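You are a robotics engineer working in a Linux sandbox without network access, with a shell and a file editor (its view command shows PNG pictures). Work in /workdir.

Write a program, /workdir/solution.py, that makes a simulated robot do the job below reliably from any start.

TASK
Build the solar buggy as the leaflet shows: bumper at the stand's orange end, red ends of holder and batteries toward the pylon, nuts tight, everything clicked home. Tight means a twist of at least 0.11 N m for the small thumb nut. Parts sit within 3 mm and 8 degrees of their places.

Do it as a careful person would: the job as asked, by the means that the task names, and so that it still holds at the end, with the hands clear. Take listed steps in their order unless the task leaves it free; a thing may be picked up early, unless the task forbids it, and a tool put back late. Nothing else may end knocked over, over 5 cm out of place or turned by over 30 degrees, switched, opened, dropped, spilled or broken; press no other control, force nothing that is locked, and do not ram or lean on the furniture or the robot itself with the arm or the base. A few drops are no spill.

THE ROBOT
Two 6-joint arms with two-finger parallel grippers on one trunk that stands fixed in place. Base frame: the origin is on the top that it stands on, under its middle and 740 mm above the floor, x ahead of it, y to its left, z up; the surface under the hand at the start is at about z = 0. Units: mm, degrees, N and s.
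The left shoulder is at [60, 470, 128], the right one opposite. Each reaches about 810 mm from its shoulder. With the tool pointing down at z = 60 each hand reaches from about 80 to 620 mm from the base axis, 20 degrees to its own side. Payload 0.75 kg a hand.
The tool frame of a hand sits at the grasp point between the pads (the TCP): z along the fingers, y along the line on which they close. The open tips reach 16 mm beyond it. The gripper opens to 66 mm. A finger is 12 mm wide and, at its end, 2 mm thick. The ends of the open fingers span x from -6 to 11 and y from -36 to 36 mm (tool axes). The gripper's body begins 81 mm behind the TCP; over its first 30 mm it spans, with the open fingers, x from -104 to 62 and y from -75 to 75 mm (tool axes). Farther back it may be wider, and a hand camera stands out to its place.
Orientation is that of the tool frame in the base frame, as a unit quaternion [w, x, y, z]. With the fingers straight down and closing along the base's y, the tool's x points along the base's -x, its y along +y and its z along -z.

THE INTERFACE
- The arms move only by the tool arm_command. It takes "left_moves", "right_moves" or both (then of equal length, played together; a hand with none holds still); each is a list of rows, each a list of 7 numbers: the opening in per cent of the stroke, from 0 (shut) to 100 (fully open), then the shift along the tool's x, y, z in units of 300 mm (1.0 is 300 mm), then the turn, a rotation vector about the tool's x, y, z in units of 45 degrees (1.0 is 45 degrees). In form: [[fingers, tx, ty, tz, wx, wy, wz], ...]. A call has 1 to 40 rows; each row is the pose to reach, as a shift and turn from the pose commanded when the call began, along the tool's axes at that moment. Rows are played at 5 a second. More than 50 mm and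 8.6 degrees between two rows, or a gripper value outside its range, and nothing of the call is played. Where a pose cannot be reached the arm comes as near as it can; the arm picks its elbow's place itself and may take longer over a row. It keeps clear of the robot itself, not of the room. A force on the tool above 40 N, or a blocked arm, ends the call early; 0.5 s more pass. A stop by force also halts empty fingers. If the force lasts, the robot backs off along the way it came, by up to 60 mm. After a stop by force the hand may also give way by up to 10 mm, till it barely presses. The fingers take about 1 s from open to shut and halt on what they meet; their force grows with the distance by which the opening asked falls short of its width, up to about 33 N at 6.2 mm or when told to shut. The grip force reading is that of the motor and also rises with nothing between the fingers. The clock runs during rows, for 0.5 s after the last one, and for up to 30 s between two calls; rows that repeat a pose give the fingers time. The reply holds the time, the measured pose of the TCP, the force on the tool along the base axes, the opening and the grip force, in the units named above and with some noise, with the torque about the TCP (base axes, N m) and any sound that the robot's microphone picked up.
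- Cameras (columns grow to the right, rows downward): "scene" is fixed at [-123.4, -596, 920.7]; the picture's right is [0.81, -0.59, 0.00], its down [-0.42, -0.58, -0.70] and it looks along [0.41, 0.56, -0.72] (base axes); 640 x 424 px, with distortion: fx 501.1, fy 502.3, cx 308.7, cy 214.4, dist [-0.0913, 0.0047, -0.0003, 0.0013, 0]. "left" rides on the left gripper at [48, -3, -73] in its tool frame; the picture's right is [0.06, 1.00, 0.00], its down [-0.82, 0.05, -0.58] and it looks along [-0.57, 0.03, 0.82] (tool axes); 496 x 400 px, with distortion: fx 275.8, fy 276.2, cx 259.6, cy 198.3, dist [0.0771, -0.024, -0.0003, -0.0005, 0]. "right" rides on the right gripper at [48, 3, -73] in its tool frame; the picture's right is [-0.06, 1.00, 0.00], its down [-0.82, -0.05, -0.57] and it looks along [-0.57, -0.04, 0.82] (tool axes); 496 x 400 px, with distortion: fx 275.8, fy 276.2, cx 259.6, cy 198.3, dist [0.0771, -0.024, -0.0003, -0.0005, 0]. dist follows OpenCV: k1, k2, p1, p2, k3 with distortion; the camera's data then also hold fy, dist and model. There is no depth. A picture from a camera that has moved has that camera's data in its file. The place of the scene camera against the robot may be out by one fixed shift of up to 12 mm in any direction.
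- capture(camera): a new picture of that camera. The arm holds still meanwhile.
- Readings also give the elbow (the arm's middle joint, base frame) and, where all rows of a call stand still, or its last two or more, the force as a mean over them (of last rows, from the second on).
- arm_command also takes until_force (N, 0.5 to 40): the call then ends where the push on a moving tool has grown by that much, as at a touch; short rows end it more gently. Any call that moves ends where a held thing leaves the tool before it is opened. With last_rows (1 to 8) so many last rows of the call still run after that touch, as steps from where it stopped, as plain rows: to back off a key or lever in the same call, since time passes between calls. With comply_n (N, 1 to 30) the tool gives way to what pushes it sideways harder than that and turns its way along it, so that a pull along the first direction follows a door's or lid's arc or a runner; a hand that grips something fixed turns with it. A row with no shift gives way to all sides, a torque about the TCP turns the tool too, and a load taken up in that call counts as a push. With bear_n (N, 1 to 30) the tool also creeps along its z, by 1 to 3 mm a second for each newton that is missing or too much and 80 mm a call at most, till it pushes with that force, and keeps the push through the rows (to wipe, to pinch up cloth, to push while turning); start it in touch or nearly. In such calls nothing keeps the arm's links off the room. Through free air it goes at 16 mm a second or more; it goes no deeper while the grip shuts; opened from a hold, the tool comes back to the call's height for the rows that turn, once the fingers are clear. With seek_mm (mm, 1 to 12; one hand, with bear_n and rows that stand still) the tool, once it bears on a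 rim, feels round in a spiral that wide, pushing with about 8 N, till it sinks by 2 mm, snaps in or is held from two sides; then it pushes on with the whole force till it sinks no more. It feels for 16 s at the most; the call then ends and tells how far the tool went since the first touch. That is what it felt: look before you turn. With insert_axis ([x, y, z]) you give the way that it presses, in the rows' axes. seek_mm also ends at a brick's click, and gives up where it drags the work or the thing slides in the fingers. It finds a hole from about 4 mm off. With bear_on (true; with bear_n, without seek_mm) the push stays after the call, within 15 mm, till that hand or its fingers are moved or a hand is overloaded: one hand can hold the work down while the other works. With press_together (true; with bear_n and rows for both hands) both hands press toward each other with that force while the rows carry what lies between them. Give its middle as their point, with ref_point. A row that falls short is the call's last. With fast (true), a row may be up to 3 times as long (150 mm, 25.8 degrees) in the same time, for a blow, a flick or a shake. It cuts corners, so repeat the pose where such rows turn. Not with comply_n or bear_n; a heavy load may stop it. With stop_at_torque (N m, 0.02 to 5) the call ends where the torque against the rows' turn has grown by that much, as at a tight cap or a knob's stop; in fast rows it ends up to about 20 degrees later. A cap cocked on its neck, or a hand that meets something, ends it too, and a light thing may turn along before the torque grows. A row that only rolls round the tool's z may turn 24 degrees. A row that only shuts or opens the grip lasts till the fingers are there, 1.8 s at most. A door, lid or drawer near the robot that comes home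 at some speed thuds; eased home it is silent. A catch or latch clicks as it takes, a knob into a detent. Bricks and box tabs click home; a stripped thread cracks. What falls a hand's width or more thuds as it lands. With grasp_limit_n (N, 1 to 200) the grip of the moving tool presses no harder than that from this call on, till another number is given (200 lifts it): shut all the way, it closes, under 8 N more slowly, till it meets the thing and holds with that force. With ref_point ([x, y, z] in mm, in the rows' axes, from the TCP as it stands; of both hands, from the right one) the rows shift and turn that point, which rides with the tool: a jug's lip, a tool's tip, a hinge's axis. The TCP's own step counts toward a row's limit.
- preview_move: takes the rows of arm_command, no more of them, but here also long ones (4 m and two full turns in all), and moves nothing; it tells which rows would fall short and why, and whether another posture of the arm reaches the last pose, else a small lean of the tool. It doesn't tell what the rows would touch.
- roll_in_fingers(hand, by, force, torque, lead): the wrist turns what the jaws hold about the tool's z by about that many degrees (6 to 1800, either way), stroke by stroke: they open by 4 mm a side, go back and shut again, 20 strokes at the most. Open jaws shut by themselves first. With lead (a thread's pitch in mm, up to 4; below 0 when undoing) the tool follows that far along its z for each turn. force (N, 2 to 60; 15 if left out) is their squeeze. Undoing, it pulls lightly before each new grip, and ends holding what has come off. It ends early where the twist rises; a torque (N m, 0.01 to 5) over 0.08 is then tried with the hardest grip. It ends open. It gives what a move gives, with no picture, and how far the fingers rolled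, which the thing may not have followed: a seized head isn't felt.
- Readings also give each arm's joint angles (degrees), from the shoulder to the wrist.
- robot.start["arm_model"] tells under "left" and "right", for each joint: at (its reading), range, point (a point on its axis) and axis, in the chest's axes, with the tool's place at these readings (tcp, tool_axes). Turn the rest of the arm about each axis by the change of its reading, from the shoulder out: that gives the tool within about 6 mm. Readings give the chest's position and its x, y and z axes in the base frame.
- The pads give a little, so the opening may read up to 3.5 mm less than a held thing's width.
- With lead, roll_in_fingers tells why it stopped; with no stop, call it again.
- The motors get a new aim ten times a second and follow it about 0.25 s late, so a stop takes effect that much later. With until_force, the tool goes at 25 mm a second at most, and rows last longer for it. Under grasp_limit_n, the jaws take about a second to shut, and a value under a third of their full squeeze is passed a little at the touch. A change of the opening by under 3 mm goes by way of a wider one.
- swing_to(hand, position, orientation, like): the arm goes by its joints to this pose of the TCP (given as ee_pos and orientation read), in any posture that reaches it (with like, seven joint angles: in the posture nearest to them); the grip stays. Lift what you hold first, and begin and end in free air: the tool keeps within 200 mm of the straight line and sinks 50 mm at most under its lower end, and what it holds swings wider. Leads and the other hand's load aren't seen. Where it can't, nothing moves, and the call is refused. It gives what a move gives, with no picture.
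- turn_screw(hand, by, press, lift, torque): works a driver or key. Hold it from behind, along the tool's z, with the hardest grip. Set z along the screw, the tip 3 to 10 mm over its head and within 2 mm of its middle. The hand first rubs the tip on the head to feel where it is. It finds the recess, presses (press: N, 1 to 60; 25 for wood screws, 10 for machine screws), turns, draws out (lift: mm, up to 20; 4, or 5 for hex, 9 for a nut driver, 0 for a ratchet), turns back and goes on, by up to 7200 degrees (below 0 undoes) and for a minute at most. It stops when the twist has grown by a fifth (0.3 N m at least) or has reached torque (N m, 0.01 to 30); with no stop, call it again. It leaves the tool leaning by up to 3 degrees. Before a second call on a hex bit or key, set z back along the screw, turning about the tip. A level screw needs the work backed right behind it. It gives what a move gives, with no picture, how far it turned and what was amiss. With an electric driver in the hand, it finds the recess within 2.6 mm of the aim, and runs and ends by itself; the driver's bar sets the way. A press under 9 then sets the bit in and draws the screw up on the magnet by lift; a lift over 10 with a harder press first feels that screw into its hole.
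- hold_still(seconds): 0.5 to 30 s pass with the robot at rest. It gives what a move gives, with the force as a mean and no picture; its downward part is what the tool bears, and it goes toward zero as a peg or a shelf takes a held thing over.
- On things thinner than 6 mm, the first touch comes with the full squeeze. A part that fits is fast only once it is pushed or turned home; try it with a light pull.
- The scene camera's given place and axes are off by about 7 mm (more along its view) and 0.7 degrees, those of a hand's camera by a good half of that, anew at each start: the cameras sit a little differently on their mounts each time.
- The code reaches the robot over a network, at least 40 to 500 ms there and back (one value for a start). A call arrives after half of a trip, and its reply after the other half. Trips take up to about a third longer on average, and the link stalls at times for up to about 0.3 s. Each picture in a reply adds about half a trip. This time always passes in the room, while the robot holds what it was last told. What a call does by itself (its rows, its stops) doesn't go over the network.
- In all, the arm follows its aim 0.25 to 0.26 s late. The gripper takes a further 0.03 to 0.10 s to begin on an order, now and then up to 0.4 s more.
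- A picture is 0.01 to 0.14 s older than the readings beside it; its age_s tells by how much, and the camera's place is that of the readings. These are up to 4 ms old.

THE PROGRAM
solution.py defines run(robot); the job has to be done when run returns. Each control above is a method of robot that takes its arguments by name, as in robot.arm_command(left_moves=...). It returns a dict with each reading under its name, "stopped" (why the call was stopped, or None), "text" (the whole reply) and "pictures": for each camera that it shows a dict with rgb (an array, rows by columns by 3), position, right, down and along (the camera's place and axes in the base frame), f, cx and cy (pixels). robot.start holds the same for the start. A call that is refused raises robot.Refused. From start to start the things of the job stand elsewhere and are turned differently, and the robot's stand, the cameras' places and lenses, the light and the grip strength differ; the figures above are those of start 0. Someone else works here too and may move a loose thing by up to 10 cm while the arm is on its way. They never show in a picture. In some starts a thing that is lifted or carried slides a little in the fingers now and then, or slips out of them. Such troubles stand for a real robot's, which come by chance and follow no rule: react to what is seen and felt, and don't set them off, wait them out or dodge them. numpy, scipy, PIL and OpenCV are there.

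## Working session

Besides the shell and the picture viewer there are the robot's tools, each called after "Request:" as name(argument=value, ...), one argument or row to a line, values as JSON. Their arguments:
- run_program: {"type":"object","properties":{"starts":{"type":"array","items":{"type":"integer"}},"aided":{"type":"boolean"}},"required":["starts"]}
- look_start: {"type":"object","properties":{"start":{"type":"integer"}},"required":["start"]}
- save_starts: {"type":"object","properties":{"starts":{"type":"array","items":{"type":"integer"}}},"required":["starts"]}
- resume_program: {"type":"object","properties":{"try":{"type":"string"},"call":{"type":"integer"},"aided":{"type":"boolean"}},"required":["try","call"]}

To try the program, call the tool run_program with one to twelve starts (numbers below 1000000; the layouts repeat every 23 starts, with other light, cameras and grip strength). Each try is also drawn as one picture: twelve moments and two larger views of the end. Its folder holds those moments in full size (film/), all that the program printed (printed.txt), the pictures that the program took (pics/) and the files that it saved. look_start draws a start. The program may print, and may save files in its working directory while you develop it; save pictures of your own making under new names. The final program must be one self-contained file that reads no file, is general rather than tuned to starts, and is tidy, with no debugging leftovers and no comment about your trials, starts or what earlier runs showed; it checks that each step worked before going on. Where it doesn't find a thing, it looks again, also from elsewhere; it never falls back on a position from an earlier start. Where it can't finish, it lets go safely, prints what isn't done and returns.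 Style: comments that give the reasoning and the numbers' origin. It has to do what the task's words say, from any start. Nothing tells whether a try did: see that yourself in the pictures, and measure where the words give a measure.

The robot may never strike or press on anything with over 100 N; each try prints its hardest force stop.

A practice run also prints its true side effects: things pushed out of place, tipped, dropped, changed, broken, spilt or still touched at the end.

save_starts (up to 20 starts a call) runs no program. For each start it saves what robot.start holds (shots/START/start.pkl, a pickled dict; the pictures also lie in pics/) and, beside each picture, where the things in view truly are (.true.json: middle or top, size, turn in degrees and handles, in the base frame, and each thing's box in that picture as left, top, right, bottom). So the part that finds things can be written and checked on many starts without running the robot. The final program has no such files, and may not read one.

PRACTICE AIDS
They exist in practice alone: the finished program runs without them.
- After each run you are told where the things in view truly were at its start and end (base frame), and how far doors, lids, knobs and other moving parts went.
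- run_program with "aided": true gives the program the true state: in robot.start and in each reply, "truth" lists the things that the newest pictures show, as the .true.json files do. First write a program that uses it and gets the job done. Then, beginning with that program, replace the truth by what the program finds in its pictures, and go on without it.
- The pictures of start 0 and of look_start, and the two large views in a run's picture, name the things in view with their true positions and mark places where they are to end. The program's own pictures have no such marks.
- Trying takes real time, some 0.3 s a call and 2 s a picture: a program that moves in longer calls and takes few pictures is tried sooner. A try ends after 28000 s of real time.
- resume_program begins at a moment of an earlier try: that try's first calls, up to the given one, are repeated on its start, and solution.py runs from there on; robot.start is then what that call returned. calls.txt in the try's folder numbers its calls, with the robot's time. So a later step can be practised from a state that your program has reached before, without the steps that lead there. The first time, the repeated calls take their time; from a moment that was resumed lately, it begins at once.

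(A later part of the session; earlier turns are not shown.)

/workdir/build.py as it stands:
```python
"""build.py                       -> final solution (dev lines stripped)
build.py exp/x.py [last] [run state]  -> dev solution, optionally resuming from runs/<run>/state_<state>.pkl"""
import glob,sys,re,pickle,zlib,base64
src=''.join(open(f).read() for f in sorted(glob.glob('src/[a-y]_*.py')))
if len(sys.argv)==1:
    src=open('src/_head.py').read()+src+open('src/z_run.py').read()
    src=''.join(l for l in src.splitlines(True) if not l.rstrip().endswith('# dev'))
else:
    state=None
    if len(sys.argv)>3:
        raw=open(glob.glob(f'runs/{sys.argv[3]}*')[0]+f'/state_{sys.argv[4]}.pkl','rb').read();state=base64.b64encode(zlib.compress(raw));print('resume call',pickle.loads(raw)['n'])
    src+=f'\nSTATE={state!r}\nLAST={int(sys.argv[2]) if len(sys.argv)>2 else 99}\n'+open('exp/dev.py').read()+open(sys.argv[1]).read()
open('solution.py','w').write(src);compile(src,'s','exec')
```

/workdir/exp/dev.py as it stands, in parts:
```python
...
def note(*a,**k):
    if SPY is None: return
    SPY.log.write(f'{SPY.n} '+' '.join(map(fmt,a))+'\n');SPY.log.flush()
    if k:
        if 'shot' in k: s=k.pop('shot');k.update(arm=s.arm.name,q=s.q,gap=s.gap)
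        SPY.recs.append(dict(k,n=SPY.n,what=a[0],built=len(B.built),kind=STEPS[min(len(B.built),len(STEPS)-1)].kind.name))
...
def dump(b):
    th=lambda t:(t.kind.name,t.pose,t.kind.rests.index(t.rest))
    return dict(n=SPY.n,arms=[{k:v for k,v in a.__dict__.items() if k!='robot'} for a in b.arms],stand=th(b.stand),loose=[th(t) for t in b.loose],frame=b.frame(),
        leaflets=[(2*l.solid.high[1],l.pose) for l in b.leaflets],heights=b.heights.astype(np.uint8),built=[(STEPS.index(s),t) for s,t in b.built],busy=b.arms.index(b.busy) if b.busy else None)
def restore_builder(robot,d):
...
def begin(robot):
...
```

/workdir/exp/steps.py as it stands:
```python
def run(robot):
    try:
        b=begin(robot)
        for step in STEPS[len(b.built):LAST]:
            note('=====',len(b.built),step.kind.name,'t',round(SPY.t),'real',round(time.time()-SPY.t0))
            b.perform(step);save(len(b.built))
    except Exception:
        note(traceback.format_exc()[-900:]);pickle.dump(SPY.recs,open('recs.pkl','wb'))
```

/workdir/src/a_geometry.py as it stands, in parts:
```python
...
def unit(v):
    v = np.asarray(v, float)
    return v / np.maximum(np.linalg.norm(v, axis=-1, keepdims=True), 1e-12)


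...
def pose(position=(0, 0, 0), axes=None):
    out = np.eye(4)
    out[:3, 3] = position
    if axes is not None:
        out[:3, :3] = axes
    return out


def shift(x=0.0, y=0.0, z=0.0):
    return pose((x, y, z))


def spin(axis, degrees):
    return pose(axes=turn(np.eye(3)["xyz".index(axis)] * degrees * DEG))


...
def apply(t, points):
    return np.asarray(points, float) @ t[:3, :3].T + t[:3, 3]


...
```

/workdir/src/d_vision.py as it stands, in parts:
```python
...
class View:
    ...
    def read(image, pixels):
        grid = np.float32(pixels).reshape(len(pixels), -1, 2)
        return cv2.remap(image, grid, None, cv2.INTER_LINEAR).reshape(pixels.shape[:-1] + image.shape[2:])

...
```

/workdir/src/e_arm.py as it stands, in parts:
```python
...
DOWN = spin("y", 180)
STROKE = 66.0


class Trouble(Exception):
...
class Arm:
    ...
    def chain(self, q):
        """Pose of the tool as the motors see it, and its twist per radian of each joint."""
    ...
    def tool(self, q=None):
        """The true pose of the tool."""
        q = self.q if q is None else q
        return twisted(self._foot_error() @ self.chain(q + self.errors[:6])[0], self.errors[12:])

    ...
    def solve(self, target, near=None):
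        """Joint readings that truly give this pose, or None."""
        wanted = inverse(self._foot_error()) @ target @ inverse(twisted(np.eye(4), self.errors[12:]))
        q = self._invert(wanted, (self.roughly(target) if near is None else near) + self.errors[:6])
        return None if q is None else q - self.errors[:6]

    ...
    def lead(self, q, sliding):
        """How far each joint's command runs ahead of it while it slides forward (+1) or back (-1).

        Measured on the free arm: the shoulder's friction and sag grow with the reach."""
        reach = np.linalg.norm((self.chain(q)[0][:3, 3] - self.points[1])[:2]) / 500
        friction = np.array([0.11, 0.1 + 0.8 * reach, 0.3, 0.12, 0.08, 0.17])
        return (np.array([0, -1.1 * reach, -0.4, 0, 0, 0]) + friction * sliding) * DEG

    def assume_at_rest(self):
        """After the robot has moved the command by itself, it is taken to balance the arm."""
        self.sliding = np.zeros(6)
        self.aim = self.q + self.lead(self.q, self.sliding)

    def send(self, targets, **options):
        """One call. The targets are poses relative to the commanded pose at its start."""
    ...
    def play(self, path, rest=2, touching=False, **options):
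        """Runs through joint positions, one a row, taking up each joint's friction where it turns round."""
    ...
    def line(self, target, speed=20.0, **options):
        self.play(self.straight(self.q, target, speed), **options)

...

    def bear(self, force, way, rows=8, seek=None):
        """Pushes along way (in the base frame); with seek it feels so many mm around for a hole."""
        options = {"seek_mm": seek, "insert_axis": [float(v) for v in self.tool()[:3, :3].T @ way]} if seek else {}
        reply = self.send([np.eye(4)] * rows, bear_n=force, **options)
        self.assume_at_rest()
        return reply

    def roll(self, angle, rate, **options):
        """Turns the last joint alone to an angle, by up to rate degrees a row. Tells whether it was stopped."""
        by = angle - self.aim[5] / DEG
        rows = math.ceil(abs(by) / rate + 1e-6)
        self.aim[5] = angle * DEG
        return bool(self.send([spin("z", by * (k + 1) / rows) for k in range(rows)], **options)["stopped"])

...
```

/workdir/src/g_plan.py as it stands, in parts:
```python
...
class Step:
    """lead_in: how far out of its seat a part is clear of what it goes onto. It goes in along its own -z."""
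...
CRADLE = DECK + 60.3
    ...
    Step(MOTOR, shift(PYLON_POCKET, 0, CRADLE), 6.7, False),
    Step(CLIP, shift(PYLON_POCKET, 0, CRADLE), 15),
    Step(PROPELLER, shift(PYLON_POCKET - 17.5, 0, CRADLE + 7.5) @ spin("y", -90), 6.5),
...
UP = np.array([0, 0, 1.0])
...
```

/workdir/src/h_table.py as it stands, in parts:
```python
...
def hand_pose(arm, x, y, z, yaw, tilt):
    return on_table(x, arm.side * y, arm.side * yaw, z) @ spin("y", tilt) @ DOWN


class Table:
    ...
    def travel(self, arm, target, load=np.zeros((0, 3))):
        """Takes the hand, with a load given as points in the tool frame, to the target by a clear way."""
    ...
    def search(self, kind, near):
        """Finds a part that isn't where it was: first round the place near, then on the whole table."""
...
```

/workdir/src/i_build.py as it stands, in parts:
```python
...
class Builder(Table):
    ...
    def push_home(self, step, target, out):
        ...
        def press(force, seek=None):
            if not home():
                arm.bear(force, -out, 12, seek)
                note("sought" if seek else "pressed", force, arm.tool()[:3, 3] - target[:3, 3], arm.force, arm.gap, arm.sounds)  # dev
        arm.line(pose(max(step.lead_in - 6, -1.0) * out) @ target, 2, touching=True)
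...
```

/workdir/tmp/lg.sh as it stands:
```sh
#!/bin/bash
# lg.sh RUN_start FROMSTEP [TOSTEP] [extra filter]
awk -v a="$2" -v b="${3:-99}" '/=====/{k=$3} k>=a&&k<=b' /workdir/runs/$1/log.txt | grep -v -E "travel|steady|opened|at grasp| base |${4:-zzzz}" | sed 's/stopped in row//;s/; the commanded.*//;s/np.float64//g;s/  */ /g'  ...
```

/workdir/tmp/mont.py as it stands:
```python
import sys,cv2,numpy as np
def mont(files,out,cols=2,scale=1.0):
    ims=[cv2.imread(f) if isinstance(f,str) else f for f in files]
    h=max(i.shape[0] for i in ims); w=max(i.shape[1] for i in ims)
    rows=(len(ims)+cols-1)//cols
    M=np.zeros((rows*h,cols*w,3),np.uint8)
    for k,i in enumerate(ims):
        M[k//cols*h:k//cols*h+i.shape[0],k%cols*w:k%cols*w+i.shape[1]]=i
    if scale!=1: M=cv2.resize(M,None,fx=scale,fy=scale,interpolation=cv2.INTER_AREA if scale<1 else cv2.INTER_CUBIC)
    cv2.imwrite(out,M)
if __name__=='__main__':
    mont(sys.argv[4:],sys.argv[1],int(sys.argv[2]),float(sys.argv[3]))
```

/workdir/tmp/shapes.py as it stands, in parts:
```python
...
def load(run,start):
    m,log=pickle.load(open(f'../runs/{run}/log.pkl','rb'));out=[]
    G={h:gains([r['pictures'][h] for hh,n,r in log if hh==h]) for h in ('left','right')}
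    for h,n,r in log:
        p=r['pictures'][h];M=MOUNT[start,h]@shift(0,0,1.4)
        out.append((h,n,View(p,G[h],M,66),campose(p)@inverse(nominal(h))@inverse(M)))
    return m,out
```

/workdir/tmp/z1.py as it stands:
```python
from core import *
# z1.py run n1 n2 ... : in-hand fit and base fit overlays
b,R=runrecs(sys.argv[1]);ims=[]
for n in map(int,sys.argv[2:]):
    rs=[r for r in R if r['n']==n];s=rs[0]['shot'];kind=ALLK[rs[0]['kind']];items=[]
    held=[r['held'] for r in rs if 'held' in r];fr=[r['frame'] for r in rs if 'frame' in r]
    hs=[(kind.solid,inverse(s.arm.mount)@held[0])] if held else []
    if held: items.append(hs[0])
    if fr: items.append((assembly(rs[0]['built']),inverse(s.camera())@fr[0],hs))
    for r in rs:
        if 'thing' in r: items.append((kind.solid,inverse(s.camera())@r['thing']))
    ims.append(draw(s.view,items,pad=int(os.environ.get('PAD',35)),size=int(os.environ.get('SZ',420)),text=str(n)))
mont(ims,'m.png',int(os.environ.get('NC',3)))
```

Request:
resume_program(
  try="021_start3",
  call=804,
  aided=true,
)

```text
start 3: the program ran to its end; ended at 2021 s after 81 calls; force stops 0; side effects: buggy pylon is still touched; picture: runs/022_start3/film.png
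truly, at the start (base frame, mm): buggy chassis middle [206.0, -108.0, 28.0], turned -90.0 degrees; wheel axle middle [427.0, -36.0, 22.0], turned -95.0 degrees; wheel axle middle [188.0, 209.0, 22.0], turned -65.0 degrees; panel spacer middle [192.0, -283.0, 18.0], turned 176.0 degrees; panel spacer middle [368.0, -469.0, 18.0], turned 171.0 degrees; roof panel middle [486.0, -224.0, 14.0], turned -86.0 degrees; buggy motor middle [358.0, -355.0, 8.0], turned 172.0 degrees; axle keeper middle [226.0, 112.0, 5.0], turned -92.0 degrees; axle keeper middle [546.0, 316.0, 5.0], turned -119.0 degrees; bumper middle [319.0, 216.0, 7.0], turned -127.0 degrees; twin cell holder middle [614.0, 224.0, 9.0], turned -168.0 degrees; solar battery middle [406.0, 145.0, 7.0], turned 32.0 degrees; solar battery middle [474.0, 81.0, 7.0], turned 77.0 degrees; switch block middle [264.0, -258.0, 9.0], turned -92.0 degrees; small thumb nut middle [360.0, -227.0, 7.0], turned -74.0 degrees; small thumb nut middle [312.0, -271.0, 7.0], turned -54.0 degrees
truly, at the end (base frame, mm): buggy chassis middle [327.0, -55.0, 83.0], turned -87.0 degrees; wheel axle middle [332.0, -134.0, 45.0], turned -88.0 degrees; wheel axle middle [323.0, 42.0, 92.0], turned 93.0 degrees; roof panel middle [326.0, -56.0, 98.0], turned 94.0 degrees; buggy motor middle [322.0, 3.0, 145.0], turned -179.0 degrees; axle keeper middle [331.0, -137.0, 57.0], turned -86.0 degrees; axle keeper middle [322.0, 39.0, 104.0], turned 93.0 degrees; twin cell holder middle [327.0, -49.0, 70.0], turned -87.0 degrees; solar battery middle [312.0, -50.0, 70.0], turned -87.0 degrees; small thumb nut middle [323.0, -18.0, 117.0], turned 115.0 degrees; motor pylon middle [323.0, 8.0, 111.0], turned -87.0 degrees; saddle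 clip middle [321.0, -2.0, 147.0], turned -88.0 degrees; pusher propeller middle [434.0, -352.0, 7.0], turned -102.0 degrees; drive roller middle [270.0, 415.0, 6.0], turned -90.0 degrees; blue scoop middle [344.0, 398.0, 26.0], turned -90.0 degrees; generator middle [270.0, 475.0, 18.0], turned -90.0 degrees
the buggy can't be made out; trying again
```

```bash
cd /workdir; W=170 tmp/lg.sh 022_start3 16 19 zzzz | head -80; grep -E "opened" runs/022_start3/log.txt
```

```text
804 ===== 16 motor t 0 real 0
804 plan motor right True 8.77 [ 360.2 -363.48] 31.80 31.80 [10. 10.] [-1.29 0. 20.93]
808 hover 0.62 0.48 136 [ 0.1 1.09 -0.01]
810 hover 0.63 0.49 130 [ 0.29 0.44 -0.66]
814 shut 18.30 19.80 [-0.4 -1.11 0.5 ]
816 in hand [0.69 0.69 0.69 0.67 0.4 ] 124 [-0.02 -0.05 0.29] [ 0.05 -1.62 0.35]
825 off [0.04 0.25 8.23] [-0.19 -0.04 0.22]
826 in [-0.52 0.74 1.16] [ 4.5 5.6 10.4] 18.30 
829 seated 0.69 [-0.3 -0.53 -0.15] [-0.58 0.31 -0.72]
829 ===== 17 clip t 1870 real 60
829 plan clip right True 10.76 [ 533.25 -323.04] 39 39 [20. 20.] [ 1.41 0. 27.39]
833 hover 0.89 0.85 63 [-0.15 -0.2 0.29]
835 hover 0.84 0.81 66 [-0.13 0.4 0.52]
841 shut 26.10 27 [-0.38 -0.49 1.34]
843 in hand [0.78 0.78 0.78 0.79 0.79] 67 [-0.21 0.05 -0.22] [-0.18 1.38 -0.41]
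853 off [-0.54 1.02 19.19] [ 0.18 -0.07 -0.18]
855 off [-0.25 -0.01 19.53] [-0.03 -0.06 -0.26]
856 in [-0.16 0.6 10.72] [0. 0.1 1.8] 26.10 
857 moved -1.00 [0.26 2.61 5.58] [1.8 0.9 9.1] 
858 pressed 14 [1.71 6.51 5.33] [-2.5 -8.6 16.2] 26.10 
859 pressed 24 [2.6 9.9 4.21] [ -9. -20. 22.] 26.50 
860 eased [ 3.33 12.59 -1.71] 
862 sought 20 [ 1.56 13.88 -1.68] [ 5.7 3.4 12. ] 26.10 
863 moved 0.82 [-0.62 12.66 -0.85] [ 1.2 -0.2 1.1] 
864 moved 1.65 [-3.56 12.06 -0.37] [-1.6 -5.4 -1.9] 
866 SLID [0.69] 60 [ -0.1 -0.25 -10.11] [-0.69 12.12 2.75]
873 off [-0.45 -0.26 16.61] [-0.16 0.04 0.21]
874 in [-0.13 0.04 9.01] [0.9 0.9 1.9] 26.10 
875 moved -1.00 [-0.27 0.75 5.82] [-1.2 -4.2 10.6] 
876 pressed 14 [0.43 1.18 5.8 ] [ -3.9 -13.9 13.3] 26.10 
877 pressed 24 [1.65 8.07 9.47] [ -9.4 -20.8 19.4] 26.10 
878 eased [ -1.34 10.06 -15.02] 
880 sought 20 [ -0.02 9.85 -16.5 ] [ 3.4 -7.5 10.4] 24.60 
881 moved -14.00 [ -0.63 10.24 -16.09] [ 7. -3. 1.5] 
882 moved -13.59 [ -1.17 10.55 -15.97] [ 4.5 -4. 1.7] 
884 SLID [0.19] 48 [ 0.53 0.13 -3.03] [ 1.6 2. -2.05]
884 TROUBLE the buggy can't be made out [327.47 9.83 109.05]
885 e 1924, in line_up
 target = self.aim(seat, shot)
 File "solution.py", line 1914, in aim
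 return self.frame_in(shot, held) @ seat @ inverse(self.load.pose)
 ~~~~~~~~~~~~~^^^^^^^^^^^^
 File "solution.py", line 1908, in frame_in
 raise Trouble("the %s can't be made out" % base.kind.name)
<run_path>.Trouble: the buggy can't be made out

During handling of the above exception, another exception occurred:

Traceback (most recent call last):
 File "solution.py", line 2132, in run
 b.perform(step);save(len(b.built))
 ~~~~~~~~~^^^^^^
 File "solution.py", line 2071, in perform
 self.recover(step)
 ~~~~~~~~~~~~^^^^^^
 File "solution.py", line 2054, in recover
 self.put_down(self.planner(step).stopover(None, load.rest, held)[2], load.rest)
 ~~~~~~~~~~~~~~~~~~~~~~~~~~~~~~~~~~~~~~~~~~~~~~~~~~^^^
TypeError: 'NoneType' object is not subscriptable

827 opened [ 1.8  -1.49  0.24] 32.40
```

```bash
cd /workdir/tmp; export OMP_NUM_THREADS=1; PAD=45 SZ=420 NC=3 python3 z1.py 022_start3 829 843 855 866 873 884; grep -A12 -E "^#(857|858|859|876) " ../runs/022_start3/raw.txt | grep -v left | cut -c1-200
```

```text
#857 arm_command {} [('right_moves', 8, [0.0, 0.011, -0.003, 0.031, 0.001, -0.003, -0.004])]
time_s: 1929.9
right_ee_pos: [336.8, 6.1, 118.7]
right_orientation: [0.122, -0.636, 0.742, 0.172]
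--
#858 arm_command {'bear_n': 14} [('right_moves', 12, [0.0, 0.0, 0.0, 0.0, 0.0, 0.0, 0.0])]
time_s: 1932.9
right_ee_pos: [338.5, 9.9, 118.4]
right_orientation: [0.131, -0.634, 0.742, 0.174]
--
#859 arm_command {'bear_n': 24} [('right_moves', 12, [0.0, 0.0, 0.0, 0.0, 0.0, 0.0, 0.0])]
time_s: 1935.9
right_ee_pos: [339.5, 13.0, 117.2]
right_orientation: [0.139, -0.635, 0.739, 0.175]
--
#876 arm_command {'bear_n': 14} [('right_moves', 12, [0.0, 0.0, 0.0, 0.0, 0.0, 0.0, 0.0])]
time_s: 1987.4
right_ee_pos: [340.3, 7.1, 111.2]
right_orientation: [0.202, -0.629, 0.713, 0.236]
```

View /workdir/tmp/m.png

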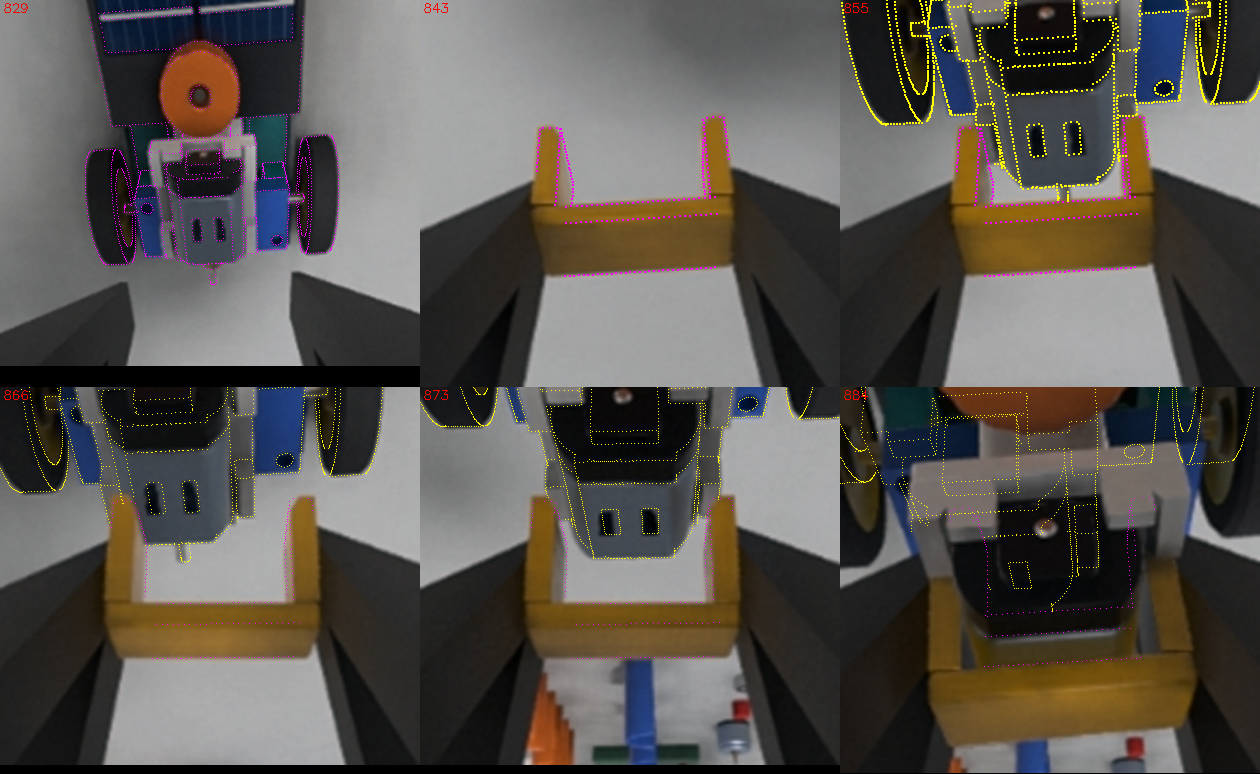

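```bash
cd /workdir; cat > exp/stiff.py <<'EOF'
def run(robot):
    try:
        b=begin(robot);arm=b.arms[1];rows=[]
        def rec(tag):
            r=arm.send([np.eye(4)]*6)
            rows.append((tag,arm.q.copy(),arm.aim.copy(),arm.force.copy(),np.array(r['right_ft_torque']),arm.chain(arm.q),arm.lead(arm.q,0)))
            note(tag,arm.tool()[:3,3],(arm.aim-arm.q)/DEG,arm.force,np.array(r['right_ft_torque']))
        arm.opening=0
        for x,y,yaw,tilt,side in ((250,200,0,0,0),(250,200,0,25,0),(250,200,0,0,25),(420,220,60,-25,0),(200,300,0,0,-25)):
            t=hand_pose(arm,x,y,0,yaw,tilt)@spin('x',side)
            t=pose((x,-y,0)-apply(t,(PAD_X,0,16))+(0,0,2))@t
            b.travel(arm,shift(z=40)@t)
            arm.line(t,6);rec('free')
            for d in (5,9,13):
                arm.line(shift(z=-d)@t,2,touching=True);rec('press%d'%d)
            for dx,dy in ((4,0),(-4,0),(0,4),(0,-4)):
                arm.line(shift(dx,dy,-13)@t,20,touching=True);rec('side')
            arm.line(shift(z=40)@t,8);rec('free')
        pickle.dump(rows,open('stiff.pkl','wb'))
        arm.line(t,6)
        try:
            r=arm.send([np.eye(4)]*8,bear_n=10,insert_axis=[float(v) for v in arm.tool()[:3,:3].T@(0,0,-1)]);note('accepted',r['text'][-300:])
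        except robot.Refused as e: note('refused',e)
        arm.assume_at_rest();arm.line(shift(z=40)@t,8)
    except Exception:
        note(traceback.format_exc()[-900:])
EOF
python3 build.py exp/stiff.py 19 022_start3 17
```

```text
resume call 829
```

Request:
resume_program(
  try="022_start3",
  call=829,
  aided=true,
)

```text
start 3: the program ran to its end; ended at 1896 s after 12 calls; force stops 1, the hardest at 40 N; side effects: none; picture: runs/023_start3/film.png
truly, at the start (base frame, mm): buggy chassis middle [206.0, -108.0, 28.0], turned -90.0 degrees; wheel axle middle [427.0, -36.0, 22.0], turned -95.0 degrees; wheel axle middle [188.0, 209.0, 22.0], turned -65.0 degrees; panel spacer middle [192.0, -283.0, 18.0], turned 176.0 degrees; panel spacer middle [368.0, -469.0, 18.0], turned 171.0 degrees; roof panel middle [486.0, -224.0, 14.0], turned -86.0 degrees; buggy motor middle [358.0, -355.0, 8.0], turned 172.0 degrees; axle keeper middle [226.0, 112.0, 5.0], turned -92.0 degrees; axle keeper middle [546.0, 316.0, 5.0], turned -119.0 degrees; bumper middle [319.0, 216.0, 7.0], turned -127.0 degrees; twin cell holder middle [614.0, 224.0, 9.0], turned -168.0 degrees; solar battery middle [406.0, 145.0, 7.0], turned 32.0 degrees; solar battery middle [474.0, 81.0, 7.0], turned 77.0 degrees; switch block middle [264.0, -258.0, 9.0], turned -92.0 degrees; small thumb nut middle [360.0, -227.0, 7.0], turned -74.0 degrees; small thumb nut middle [312.0, -271.0, 7.0], turned -54.0 degrees
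truly, at the end (base frame, mm): buggy chassis middle [335.0, -60.0, 48.0], turned -90.0 degrees; wheel axle middle [335.0, -146.0, 31.0], turned -90.0 degrees; wheel axle middle [334.0, 36.0, 31.0], turned 90.0 degrees; panel spacer middle [334.0, -16.0, 42.0], turned 46.0 degrees; panel spacer middle [335.0, -100.0, 42.0], turned -6.0 degrees; roof panel middle [335.0, -57.0, 62.0], turned 91.0 degrees; buggy motor middle [334.0, 13.0, 92.0], turned -180.0 degrees; axle keeper middle [335.0, -146.0, 43.0], turned -89.0 degrees; axle keeper middle [335.0, 36.0, 43.0], turned 90.0 degrees; bumper middle [335.0, -168.0, 31.0], turned -89.0 degrees; twin cell holder middle [335.0, -58.0, 33.0], turned -90.0 degrees; solar battery middle [320.0, -58.0, 34.0], turned -90.0 degrees; small thumb nut middle [335.0, -100.0, 70.0], turned 69.0 degrees; motor pylon middle [335.0, 8.0, 58.0], turned -90.0 degrees; saddle clip middle [530.0, -319.0, 10.0], turned 139.0 degrees; pusher propeller middle [434.0, -352.0, 7.0], turned -102.0 degrees
```

```bash
cd /workdir; grep -v travel runs/023_start3/log.txt | sed 's/  */ /g' | cut -c1-150
```

```text
834 free [ 253.71 -198.91 18.32] [ 0.08 -0.14 0.03 -0.18 -0.06 -0.12] [-0.1 -0.6 1.7] [-0.02 0.03 0. ]
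836 press5 [ 254.68 -198.35 17.03] [ 0.07 0.35 0.27 -0.05 -0.51 -0.44] [-1.8 -0.5 13.4] [-0.1 0.13 -0.03]
838 press9 [ 254.6 -198.32 17.04] [ 0. 1.1 0.18 0.07 -0.78 -0.44] [-1.5 -3.9 22.6] [-0.24 0.33 0.08]
840 press13 [ 254.7 -198.42 16.96] [-0.06 1.71 0.28 -0.01 -1.35 -0.05] [-7.5 -8.8 33.6] [-0.36 0.47 0.07]
841 ! stopped in row 5 (right hand): the force on the tool passed its limit at 40 N (the readings are from after the stop); the commanded pose is now 
841 Traceback (most recent call last):
 File "solution.py", line 2143, in run
 arm.line(shift(dx,dy,-13)@t,20,touching=True);rec('side')
 ~~~~~~~~^^^^^^^^^^^^^^^^^^^^^^^^^^^^^^^^^^^^^
 File "solution.py", line 886, in line
 self.play(self.straight(self.q, target, speed), **options)
 ~~~~~~~~~^^^^^^^^^^^^^^^^^^^^^^^^^^^^^^^^^^^^^^^^^^^^^^^^^
 File "solution.py", line 861, in play
 raise Trouble(reply["stopped"])
<run_path>.Trouble: stopped in row 5 (right hand): the force on the tool passed its limit at 40 N (the readings are from after the stop); the commande
```

```bash
cd /workdir; sed -i 's/for d in (5,9,13):/for d in (4,6.5,9):/; s/shift(dx,dy,-13)/shift(dx,dy,-8)/; s/((4,0),(-4,0),(0,4),(0,-4))/((3,0),(-3,0),(0,4),(0,-4))/' exp/stiff.py; python3 build.py exp/stiff.py 19 022_start3 17
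```

```text
resume call 829
```

Request:
resume_program(
  try="022_start3",
  call=829,
  aided=true,
)

```text
start 3: the program ran to its end; ended at 2030 s after 82 calls; force stops 0; side effects: none; picture: runs/024_start3/film.png
truly, at the start (base frame, mm): buggy chassis middle [206.0, -108.0, 28.0], turned -90.0 degrees; wheel axle middle [427.0, -36.0, 22.0], turned -95.0 degrees; wheel axle middle [188.0, 209.0, 22.0], turned -65.0 degrees; panel spacer middle [192.0, -283.0, 18.0], turned 176.0 degrees; panel spacer middle [368.0, -469.0, 18.0], turned 171.0 degrees; roof panel middle [486.0, -224.0, 14.0], turned -86.0 degrees; buggy motor middle [358.0, -355.0, 8.0], turned 172.0 degrees; axle keeper middle [226.0, 112.0, 5.0], turned -92.0 degrees; axle keeper middle [546.0, 316.0, 5.0], turned -119.0 degrees; bumper middle [319.0, 216.0, 7.0], turned -127.0 degrees; twin cell holder middle [614.0, 224.0, 9.0], turned -168.0 degrees; solar battery middle [406.0, 145.0, 7.0], turned 32.0 degrees; solar battery middle [474.0, 81.0, 7.0], turned 77.0 degrees; switch block middle [264.0, -258.0, 9.0], turned -92.0 degrees; small thumb nut middle [360.0, -227.0, 7.0], turned -74.0 degrees; small thumb nut middle [312.0, -271.0, 7.0], turned -54.0 degrees
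truly, at the end (base frame, mm): buggy chassis middle [335.0, -60.0, 48.0], turned -90.0 degrees; wheel axle middle [335.0, -146.0, 31.0], turned -90.0 degrees; wheel axle middle [334.0, 36.0, 31.0], turned 90.0 degrees; panel spacer middle [334.0, -16.0, 42.0], turned 46.0 degrees; roof panel middle [335.0, -57.0, 62.0], turned 91.0 degrees; buggy motor middle [334.0, 13.0, 92.0], turned -180.0 degrees; axle keeper middle [335.0, -146.0, 43.0], turned -89.0 degrees; axle keeper middle [335.0, 36.0, 43.0], turned 90.0 degrees; bumper middle [335.0, -168.0, 31.0], turned -89.0 degrees; twin cell holder middle [335.0, -58.0, 33.0], turned -90.0 degrees; solar battery middle [320.0, -58.0, 34.0], turned -90.0 degrees; small thumb nut middle [335.0, -100.0, 70.0], turned 69.0 degrees; motor pylon middle [335.0, 8.0, 58.0], turned -90.0 degrees; panel rest middle [486.0, -224.0, 6.0], turned -86.0 degrees; drive roller middle [270.0, 415.0, 6.0], turned -90.0 degrees; blue scoop middle [344.0, 398.0, 26.0], turned -90.0 degrees
```

```bash
cd /workdir; grep -v travel runs/024_start3/log.txt | sed 's/  */ /g' | cut -c1-150
```

```text
834 free [ 253.76 -198.16 20.05] [-0.06 0.07 -0.02 -0.09 -0.1 -0.06] [0.1 0.8 2.1] [-0.11 0.08 -0.01]
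836 press4 [ 254.36 -198.46 17.06] [-0.14 0.29 0.1 -0.15 -0.22 0.49] [-1.7 -1.1 11.3] [-0.05 0.07 0.11]
838 press6 [ 254.5 -198.5 17.02] [-0.07 0.72 0.09 -0.27 -0.43 0.39] [-2.7 -1.5 16.3] [-0.13 0.19 0.1 ]
840 press9 [ 254.37 -198.43 16.98] [-0.03 1.18 0.04 -0.42 -0.6 0.4 ] [-6.6 -6.5 20.8] [-0.08 0.2 0.13]
842 side [ 254.45 -198.39 16.98] [-0.37 1.09 -0.69 -0.56 -0.77 -0.07] [-13.9 -11.1 18.4] [-0.01 0.03 -0.03]
844 side [ 254.43 -198.48 17.04] [ 0.39 0.8 0.37 0.12 -0.54 0.39] [-0.8 -3.8 19.4] [-0.13 0.26 0.05]
846 side [ 254.34 -198.12 16.94] [ 0.3 1.12 -0.74 0.39 -1.06 0.39] [ -9.2 -18.5 21.8] [-0.09 0.2 0.13]
848 side [ 254.42 -198.59 17.02] [-0.43 0.76 0.43 -0.14 -0.24 -0.19] [-2.3 1.5 17.8] [-0.2 0.24 0.13]
850 free [ 255. -200.65 57.99] [ 0.12 -1.12 -0.8 -0.05 0.1 -0.09] [-0.1 0.5 -3.6] [ 0.11 -0.04 -0.03]
853 free [ 260.16 -200.43 16.55] [ 0.09 0.17 -0.21 -0.1 -0.12 0.19] [0.9 0.8 5.3] [ 0.03 -0.07 0.04]
855 press4 [ 260.04 -200.46 16.58] [ 0.37 0.72 -0.16 -0.42 -0.71 0.41] [ 2.6 -2.3 18. ] [-0.13 0.25 0.11]
857 press6 [ 260.12 -200.46 16.53] [ 0.32 1.13 -0.16 -0.28 -0.9 0.09] [ 1.3 -3.9 23.1] [-0.19 0.23 0.11]
859 press9 [ 260.14 -200.45 16.53] [ 0.33 1.44 -0.08 -0.25 -1.27 -0.39] [-4.6 -7.4 25.6] [-0.16 0.1 0.06]
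861 side [ 260.18 -200.25 16.5 ] [-0.04 1.13 -0.6 -0.21 -1.72 -0.39] [-11.4 -14.3 21.3] [-0.08 0.07 -0.06]
863 side [ 260.06 -200.53 16.51] [ 0.61 1.12 0.28 0.13 -1.21 0.23] [ 3.4 -3.7 23.8] [-0.23 0.15 0.17]
865 side [ 260.08 -200.29 16.43] [ 0.61 1.36 -0.93 0.37 -1.55 0.43] [ -9.8 -17.4 22.8] [-0.11 0.05 0.01]
867 side [ 260.35 -200.59 16.43] [ 0.05 0.86 0.49 -0.75 -1.32 0.16] [-0.2 1.4 21.1] [-0.13 0.19 0.11]
869 free [ 260.76 -200.37 53.85] [ 0.16 -1.68 -0.56 -0.16 -0.05 0.27] [ 0.6 0.6 -3.8] [ 0.1 -0.11 -0.08]
874 free [ 254.24 -192.97 16.49] [-0.1 0.01 -0.21 0.02 0.17 0.17] [ 0. -0.1 1.8] [-0.08 0.04 0.01]
876 press4 [ 254.01 -193.24 15.6 ] [-0.11 0.31 -0.04 0.22 -0.41 0.19] [-1.2 -0.3 13. ] [-0.05 0.03 0.1 ]
878 press6 [ 253.98 -193.21 15.68] [-0.12 0.59 0.1 0.19 -0.86 0.28] [-3.6 -2. 16.3] [-0.05 0.05 0.11]
880 press9 [ 253.97 -193.2 15.6 ] [-0.11 0.88 0.19 0.14 -1.22 0.37] [-3. -2.9 21.1] [-0.17 0.07 0.08]
882 side [ 254.1 -192.95 15.46] [-0.45 0.5 -0.24 -0.31 -1.72 -0.13] [-10.3 -10.5 17.6] [-0.12 0.06 0.01]
884 side [ 253.74 -193.02 15.64] [ 0.13 0.58 0.4 0.61 -1.09 0.26] [ 1.8 1.7 20.5] [-0.31 0.27 0.02]
886 side [ 253.74 -192.82 15.49] [ 0.02 0.7 -0.75 0.74 -1.57 0.03] [ -6.4 -14.5 18.5] [-0.15 0.07 0.08]
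888 side [ 253.89 -193.18 15.74] [-0.45 -0.59 0.56 0.17 -0.8 0.06] [-0.8 5.5 12.1] [-0.21 0.11 0. ]
890 free [ 253.3 -193.48 54.18] [-0.11 -1.59 -0.79 0.13 0.08 -0.25] [-0.1 0. -4. ] [ 0.12 -0.1 0. ]
895 free [ 420.4 -215.86 19.77] [-0.08 -0.22 -0.03 0.05 -0.04 -0.13] [0.6 0.8 1.5] [-0.08 0.08 -0.03]
897 press4 [ 420.35 -215.97 19.48] [-0.21 0.2 0.36 0.32 -0.6 -0.06] [-2.3 1.1 16.4] [-0.16 0.23 -0.04]
899 press6 [ 420.36 -216.03 19.43] [-0.21 0.57 0.26 0.57 -0.66 0.01] [-4. 0.9 17.7] [-0.21 0.14 -0.03]
901 press9 [ 420.32 -216.06 19.45] [-0.19 1.03 0.06 0.53 -0.57 0.09] [-4.7 -0.9 21.3] [-0.21 0.23 -0.09]
903 side [ 420.85 -215.9 19.41] [-0.24 0.99 -0.59 -0.06 -0.82 0.52] [-13.7 -6.7 19.1] [-0.11 0.17 0.03]
905 side [ 420.45 -215.98 19.43] [ 0.13 0.59 0.49 0.81 -0.5 0.26] [ 1.4 1.7 17.4] [-0.17 0.11 -0.08]
907 side [ 420.73 -215.87 19.39] [ 0.35 0.81 -0.51 0.6 -0.94 0.29] [-11.3 -13.1 16.6] [-0.01 0.04 0.1 ]
909 side [ 420.6 -216.02 19.48] [-0.52 0.68 0.52 0.51 -0.4 0.1 ] [-2.5 3.4 18.9] [-0.11 0.14 -0.01]
911 free [ 419.73 -216.76 55.56] [ 0.03 -2.1 -0.36 0.09 0.1 -0.15] [ 0.4 0.4 -3.6] [ 0.09 -0.1 0.03]
911 Traceback (most recent call last):
 File "solution.py", line 2138, in run
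 ~~~~~~~~^^^^^^^^^^^^^^^^^^^
 raise Trouble("a pose is beyond the %s arm's reach" % arm.name)
<run_path>.Trouble: a pose is beyond the right arm's reach
```

```bash
cd /workdir/tmp; cat > k1.py <<'EOF'
from core import *
import re
d='../runs/024_start3/'
st=pickle.load(open('../runs/022_start3/state_17.pkl','rb'));b=restore_builder(None,st);arm=b.arms[1]
raw=open(d+'raw.txt').read().split('\n#');Q={}
for blk in raw:
    n=int(blk.lstrip('#').split()[0]);m=re.search(r'right_joint angles: (\[.*?\])',blk)
    if m: Q[n]=np.array(eval(m.group(1)))[JOINTS]*DEG
S=[];cur=[]
for l in open(d+'log.txt'):
    w=l.split()
    if len(w)>2 and (w[1]=='free' or w[1].startswith('press') or w[1]=='side'):
        v=[np.array(x.split(),float) for x in re.findall(r'\[(.*?)\]',l)];n=int(w[0]);q=Q[n]
        t,J=arm.chain(q);R=t[:3,:3]
        tau=J.T@np.r_[R.T@v[2]/1000,R.T@v[3]]
        if w[1]=='free' and v[0][2]>40: S.append(cur);cur=[]
        else: cur.append((v[1],tau,w[1]))
for j in range(6):
    X=np.concatenate([np.array([r[0][j] for r in s])-np.mean([r[0][j] for r in s]) for s in S]);Y=np.concatenate([np.array([r[1][j] for r in s])-np.mean([r[1][j] for r in s]) for s in S])
    k=-(X@Y)/(X@X);print(j,'Nm/deg',round(k,3),'Nm/rad',round(k/DEG,1),'resid',np.std(Y+k*X).round(3),'of',np.std(Y).round(3))
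for s in S[:2]:
    for r in s: print(r[2],r[0],r[1])
EOF
python3 k1.py
```

```text
0 Nm/deg 2.883 Nm/rad 165.2 resid 0.365 of 0.769
1 Nm/deg 3.151 Nm/rad 180.6 resid 1.388 of 1.867
2 Nm/deg 5.631 Nm/rad 322.6 resid 0.863 of 2.433
3 Nm/deg 1.261 Nm/rad 72.2 resid 0.205 of 0.425
4 Nm/deg 3.011 Nm/rad 172.5 resid 0.799 of 1.502
5 Nm/deg 0.103 Nm/rad 5.9 resid 0.039 of 0.046
free [-0.06  0.07 -0.02 -0.09 -0.1  -0.06] [ 0.11 -0.63 -0.61  0.09  0.    0.02]
press4 [-0.14  0.29  0.1  -0.15 -0.22  0.49] [ 0.36 -3.44 -1.7   0.13  0.49 -0.11]
press6 [-0.07  0.72  0.09 -0.27 -0.43  0.39] [ 0.55 -4.87 -2.33  0.3   0.81 -0.09]
press9 [-0.03  1.18  0.04 -0.42 -0.6   0.4 ] [ 0.69 -5.68 -0.86  0.31  2.03 -0.12]
side [-0.37  1.09 -0.69 -0.56 -0.77 -0.07] [ 1.64 -4.15  2.75  0.72  3.53  0.03]
side [ 0.39  0.8   0.37  0.12 -0.54  0.39] [-0.45 -5.77 -2.72 -0.05  0.95 -0.04]
side [ 0.3   1.12 -0.74  0.39 -1.06  0.39] [-0.87 -4.77  3.39 -0.53  4.27 -0.12]
side [-0.43  0.76  0.43 -0.14 -0.24 -0.19] [ 1.04 -5.56 -3.65  0.53  0.36 -0.11]
free [ 0.09  0.17 -0.21 -0.1  -0.12  0.19] [-0.05 -1.95 -1.42  0.3   0.11 -0.05]
press4 [ 0.37  0.72 -0.16 -0.42 -0.71  0.41] [-1.06 -5.72 -2.95  0.41  1.45 -0.02]
press6 [ 0.32  1.13 -0.16 -0.28 -0.9   0.09] [-1.02 -7.17 -3.07  0.5   2.19  0.01]
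press9 [ 0.33  1.44 -0.08 -0.25 -1.27 -0.39] [-0.13 -7.39 -1.14  0.54  3.5   0.03]
side [-0.04  1.13 -0.6  -0.21 -1.72 -0.39] [ 0.26 -5.01  3.12 -0.14  4.91  0.1 ]
side [ 0.61  1.12  0.28  0.13 -1.21  0.23] [-1.49 -7.6  -3.84  0.29  1.85 -0.03]
side [ 0.61  1.36 -0.93  0.37 -1.55  0.43] [-0.73 -5.39  3.21 -0.76  5.1   0.05]
side [ 0.05  0.86  0.49 -0.75 -1.32  0.16] [ 0.44 -6.83 -3.67  1.4   1.68 -0.02]
```

```bash
cd /workdir/tmp; cat > k2.py <<'EOF'
exec(open('k1.py').read().split('S=[]')[0])
from scipy.optimize import least_squares
S=[];cur=[]
for l in open(d+'log.txt'):
    w=l.split()
    if len(w)>2 and (w[1]=='free' or w[1].startswith('press') or w[1]=='side'):
        v=[np.array(x.split(),float) for x in re.findall(r'\[(.*?)\]',l)];n=int(w[0]);q=Q[n]
        t,J=arm.chain(q);R=t[:3,:3];Jw=np.vstack([R@J[:3]/1000,R@J[3:]])
        cur.append((v[1],Jw,np.r_[v[2],v[3]]))
        if w[1]=='free' and v[0][2]>40: S.append(cur);cur=[]
def res(p,show=False):
    K=np.exp(p[:6]);lam=np.exp(p[6]);out=[]
    for s in S:
        e=[]
        for dl,J,w in s:
            A=J@J.T+np.diag([0,0,0,lam,lam,lam]);e.append(np.linalg.solve(A,J@(-K*dl))-w)
        e=np.array(e);out.append((e-e.mean(0))*[1,1,1,15,15,15])
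    return np.concatenate(out).ravel()
for l0 in (-3,0):
    r=least_squares(res,np.r_[np.log([3,4,4,1,1,.3]),l0]);print(np.exp(r.x),np.exp(r.x[:6])/DEG,r.fun.reshape(-1,6).std(0))
EOF
python3 k2.py
```

```text
[2.89 2.56 5.48 1.21 4.24 1.55 9.92] [165.75 146.75 313.71  69.42 242.71  89.08] [1.26 1.43 2.82 1.13 1.22 0.7 ]
[2.89 2.56 5.48 1.21 4.24 1.55 9.92] [165.75 146.75 313.72  69.42 242.71  89.08] [1.26 1.43 2.82 1.13 1.22 0.7 ]
```

```bash
cd /workdir; python3 - <<'EOF'
import re
p='src/e_arm.py';s=open(p).read()
old=s[s.index("    def bear(self"):s.index("    def roll(self")]
new='''    def push(self, force):
        """Presses on what the tool touches with this force (base frame), by bending each joint by its share.

        A command that merely lies deeper would push sideways too, by up to half as much."""
        t, rows = self.chain(self.q)
        bend = rows[:3].T @ (force @ t[:3, :3]) / STIFFNESS * DEG
        self.play([self.q + bend * share for share in (0.4, 0.55, 0.7, 0.85, 1)], rest=3, touching=True)

    def seek(self, force, way, reach):
        """Feels so many mm around for a hole while it pushes along way (base frame)."""
        self.send([np.eye(4)] * 12, bear_n=force, seek_mm=reach, insert_axis=[float(v) for v in way @ self.tool()[:3, :3]])
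        self.assume_at_rest()

'''
s=s.replace(old,new).replace("STROKE = 66.0\n","STROKE = 66.0\nSTIFFNESS = np.array([2900, 3500, 5500, 1200, 4200, 1500])  # N mm a degree, from pressing on the table\n")
open(p,'w').write(s)
p='src/i_build.py';s=open(p).read()
s=s.replace("""                arm.bear(force, -out, 12, seek)
""","""                arm.seek(force, -out, seek) if seek else arm.push(-force * unit(out + 0.3 * UP))
""")
open(p,'w').write(s)
p='src/g_plan.py';s=open(p).read()
s=s.replace("Step(CLIP, shift(PYLON_POCKET, 0, CRADLE), 15)","Step(CLIP, shift(PYLON_POCKET, 0, CRADLE), 7)")
open(p,'w').write(s)
EOF
python3 build.py exp/steps.py 19 022_start3 17
```

```text
resume call 829
```

Request:
resume_program(
  try="022_start3",
  call=829,
  aided=true,
)

```text
start 3: the program ran to its end; ended at 2667 s after 464 calls; force stops 0; side effects: none; picture: runs/025_start3/film.png
truly, at the start (base frame, mm): buggy chassis middle [206.0, -108.0, 28.0], turned -90.0 degrees; wheel axle middle [427.0, -36.0, 22.0], turned -95.0 degrees; wheel axle middle [188.0, 209.0, 22.0], turned -65.0 degrees; panel spacer middle [192.0, -283.0, 18.0], turned 176.0 degrees; panel spacer middle [368.0, -469.0, 18.0], turned 171.0 degrees; roof panel middle [486.0, -224.0, 14.0], turned -86.0 degrees; buggy motor middle [358.0, -355.0, 8.0], turned 172.0 degrees; axle keeper middle [226.0, 112.0, 5.0], turned -92.0 degrees; axle keeper middle [546.0, 316.0, 5.0], turned -119.0 degrees; bumper middle [319.0, 216.0, 7.0], turned -127.0 degrees; twin cell holder middle [614.0, 224.0, 9.0], turned -168.0 degrees; solar battery middle [406.0, 145.0, 7.0], turned 32.0 degrees; solar battery middle [474.0, 81.0, 7.0], turned 77.0 degrees; switch block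 middle [264.0, -258.0, 9.0], turned -92.0 degrees; small thumb nut middle [360.0, -227.0, 7.0], turned -74.0 degrees; small thumb nut middle [312.0, -271.0, 7.0], turned -54.0 degrees
truly, at the end (base frame, mm): buggy chassis middle [335.0, -60.0, 48.0], turned -90.0 degrees; wheel axle middle [335.0, -146.0, 31.0], turned -90.0 degrees; wheel axle middle [334.0, 36.0, 31.0], turned 90.0 degrees; panel spacer middle [334.0, -15.0, 42.0], turned 46.0 degrees; panel spacer middle [335.0, -100.0, 42.0], turned -6.0 degrees; roof panel middle [335.0, -57.0, 62.0], turned 91.0 degrees; buggy motor middle [335.0, 13.0, 92.0], turned 180.0 degrees; axle keeper middle [335.0, -146.0, 43.0], turned -89.0 degrees; axle keeper middle [335.0, 36.0, 43.0], turned 90.0 degrees; bumper middle [335.0, -168.0, 31.0], turned -89.0 degrees; twin cell holder middle [335.0, -58.0, 33.0], turned -90.0 degrees; solar battery middle [350.0, -58.0, 34.0], turned -91.0 degrees; solar battery middle [320.0, -57.0, 34.0], turned -90.0 degrees; switch block middle [335.0, -121.0, 33.0], turned -90.0 degrees; small thumb nut middle [335.0, -100.0, 70.0], turned 69.0 degrees; small thumb nut middle [335.0, -16.0, 70.0], turned 111.0 degrees
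stopped in row 4 (right hand): the held thing left the tool; the commanded pose is now the measured one; trying again
the propeller isn't where it was; trying again
the propeller isn't where it was; trying again
the propeller isn't where it was; trying again
the propeller isn't where it was; trying again
the propeller isn't where it was; trying again
the propeller isn't where it was; trying again
the propeller isn't where it was; trying again
```

```bash
cd /workdir; grep -v -E "travel|steady" runs/025_start3/log.txt | sed 's/  */ /g' | cut -c1-150 | head -120
```

```text
829 ===== 17 clip t 0 real 0
829 plan clip right True 10.76 [ 533.25 -323.04] 39 39 [20. 20.] [ 1.41 0. 27.39]
833 hover 0.89 0.86 63 [ 0.2 -0.1 0.17]
835 hover 0.85 0.81 66 [-0.33 0.33 0.51]
841 at grasp [1.07 0.09 0.03]
842 shut 26.10 27 [ 1.97 -0.61 1.91]
844 in hand [0.77 0.77 0.77 0.77 0.78] 64 [ 0.12 0.01 -0.29] [-0.14 1.36 -0.36]
848 base 0.62 790 [-0.2 -0.04 0.25] [ 0.39 -0.02 -0.06]
853 base 0.63 1068 [-0.29 -0.34 0.29] [ 0.34 -0.02 -0.14]
853 off [ 0.46 0.26 10.5 ] [ 0.01 -0.05 -0.04]
854 in [0.04 0.19 1.78] [1.3 1.2 4.9] 26.10 
855 ! snap 
855 moved -1.00 [0.17 0.01 1.04] [-2.4 -7.1 4.9] snap
856 opened [0.71 0.04 2.7 ] 39.40
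858 base 0.67 630 [-0.06 -0.34 0.58] [ 0.1 -0.16 -0.06]
858 seated 0.82 [ 0.2 -0.05 0.66] [-0.58 -0.03 -0.02]
858 ===== 18 propeller t 1930 real 49
858 plan propeller right False 12.30 [ 437.37 -356.29] 33 33 [0. 0.] [ 1.69 -3.18 24.4 ]
860 hover 0.76 0.71 232 [0.05 0.74 0.57]
862 hover 0.68 0.65 312 [ 0.14 -0.02 0.39]
868 at grasp [0.23 0.1 0.82]
869 shut 19.90 21 [0.08 0.66 0.62]
871 in hand [0.72 0.69 0.69 0.56 0.48] 173 [-0.81 0.01 0.11] [ 0.61 0.08 -4.53]
873 ! thud stopped in row 4 (right hand): the held thing left the tool; the commanded pose is now the measured one
873 TROUBLE stopped in row 4 (right hand): the held thing left the tool; the commanded pose is now the measured one [ 435.61 -310.27 147.77]
882 search propeller [(np.float64(0.38), [481.0, -229.0, 6.0], 0), (np.float64(0.35), [494.0, -224.0, 6.0], 0)]
928 search propeller [(np.float64(0.54), [490.0, -251.0, 6.0], 0), (np.float64(0.53), [489.0, -235.0, 6.0], 0)]
928 plan propeller right False 12.67 [ 490.14 -250.59] 33 33 [0. 0.] [-1.69 3.18 24.4 ]
930 hover 0.07 0.05 231 [ 0.3 -1.75 1.32]
930 TROUBLE the propeller isn't where it was [ 489.16 -250.39 79.65]
943 search propeller [(np.float64(0.36), [485.0, -237.0, 6.0], 0)]
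989 search propeller [(np.float64(0.42), [493.0, -240.0, 6.0], 0), (np.float64(0.4), [481.0, -230.0, 6.0], 0), (np.float64(0.35), [491.0, -253.0, 6.0]
989 plan propeller right False 13.23 [ 493. -239.87] 33 33 [10. 10.] [-2.84 5.34 23.56]
991 hover 0.22 0.20 263 [-5.96 2.18 2.34]
991 TROUBLE the propeller isn't where it was [ 484.65 -225.79 78.03]
1004 search propeller [(np.float64(0.34), [485.0, -238.0, 6.0], 0)]
1050 search propeller [(np.float64(0.42), [489.0, -239.0, 6.0], 0), (np.float64(0.39), [480.0, -230.0, 6.0], 0), (np.float64(0.34), [491.0, -254.0, 6.
1050 plan propeller right False 12.35 [ 489.38 -239. ] 33 33 [0. 0.] [-1.69 3.18 24.4 ]
1052 hover 0.31 0.28 228 [-5.49 3.06 1.05]
1052 TROUBLE the propeller isn't where it was [ 485.57 -239.65 76.57]
1065 search propeller [(np.float64(0.35), [491.0, -235.0, 6.0], 0)]
1111 search propeller [(np.float64(0.42), [490.0, -239.0, 6.0], 0), (np.float64(0.38), [481.0, -231.0, 6.0], 0), (np.float64(0.33), [491.0, -254.0, 6.
1111 plan propeller right False 12.59 [ 490.21 -238.99] 33 33 [0. 0.] [-1.69 3.18 24.4 ]
1113 hover 0.31 0.27 224 [-5.8 1.96 3.45]
1113 TROUBLE the propeller isn't where it was [ 487.09 -233.91 77.64]
1126 search propeller [(np.float64(0.34), [485.0, -238.0, 6.0], 0)]
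1172 search propeller [(np.float64(0.42), [490.0, -239.0, 6.0], 0), (np.float64(0.38), [481.0, -230.0, 6.0], 0), (np.float64(0.35), [489.0, -253.0, 6.
1172 plan propeller right False 12.49 [ 489.9 -238.88] 33 33 [0. 0.] [-1.69 3.18 24.4 ]
1174 hover 0.29 0.26 223 [-6.15 3.12 0.67]
1174 TROUBLE the propeller isn't where it was [ 488.81 -238.08 78.33]
1187 search propeller [(np.float64(0.34), [486.0, -237.0, 6.0], 0)]
1233 search propeller [(np.float64(0.4), [498.0, -240.0, 6.0], 0), (np.float64(0.4), [486.0, -237.0, 6.0], 0), (np.float64(0.39), [490.0, -251.0, 6.0]
1233 plan propeller right False 13.24 [ 497.62 -239.95] 33 33 [10. 10.] [-2.84 5.34 23.56]
1235 hover 0.06 0.04 278 [-0.05 -2.87 -0.5 ]
1235 TROUBLE the propeller isn't where it was [ 487.98 -227.09 77.46]
1244 search propeller [(np.float64(0.36), [493.0, -233.0, 6.0], 0)]
1290 search propeller [(np.float64(0.43), [490.0, -239.0, 6.0], 0), (np.float64(0.41), [485.0, -228.0, 6.0], 0), (np.float64(0.36), [491.0, -253.0, 6.
1290 plan propeller right False 12.51 [ 489.97 -239.23] 33 33 [0. 0.] [-1.69 3.18 24.4 ]
1292 hover 0.28 0.25 222 [-5.92 2.94 1.93]
1292 TROUBLE the propeller isn't where it was [ 488.98 -238.58 78.81]
1293 Traceback (most recent call last):
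 File "solution.py", line 2139, in run
 b.perform(step);save(len(b.built))
 ~~~~~~~~~^^^^^^
 File "solution.py", line 2079, in perform
 raise Lost("the %s couldn't be fitted" % step.kind.name)
<run_path>.Lost: the propeller couldn't be fitted
```

```bash
cd /workdir/tmp; export OMP_NUM_THREADS=1; PAD=45 SZ=400 NC=3 python3 z1.py 025_start3 858 871 991
```

```text
(no output)
```

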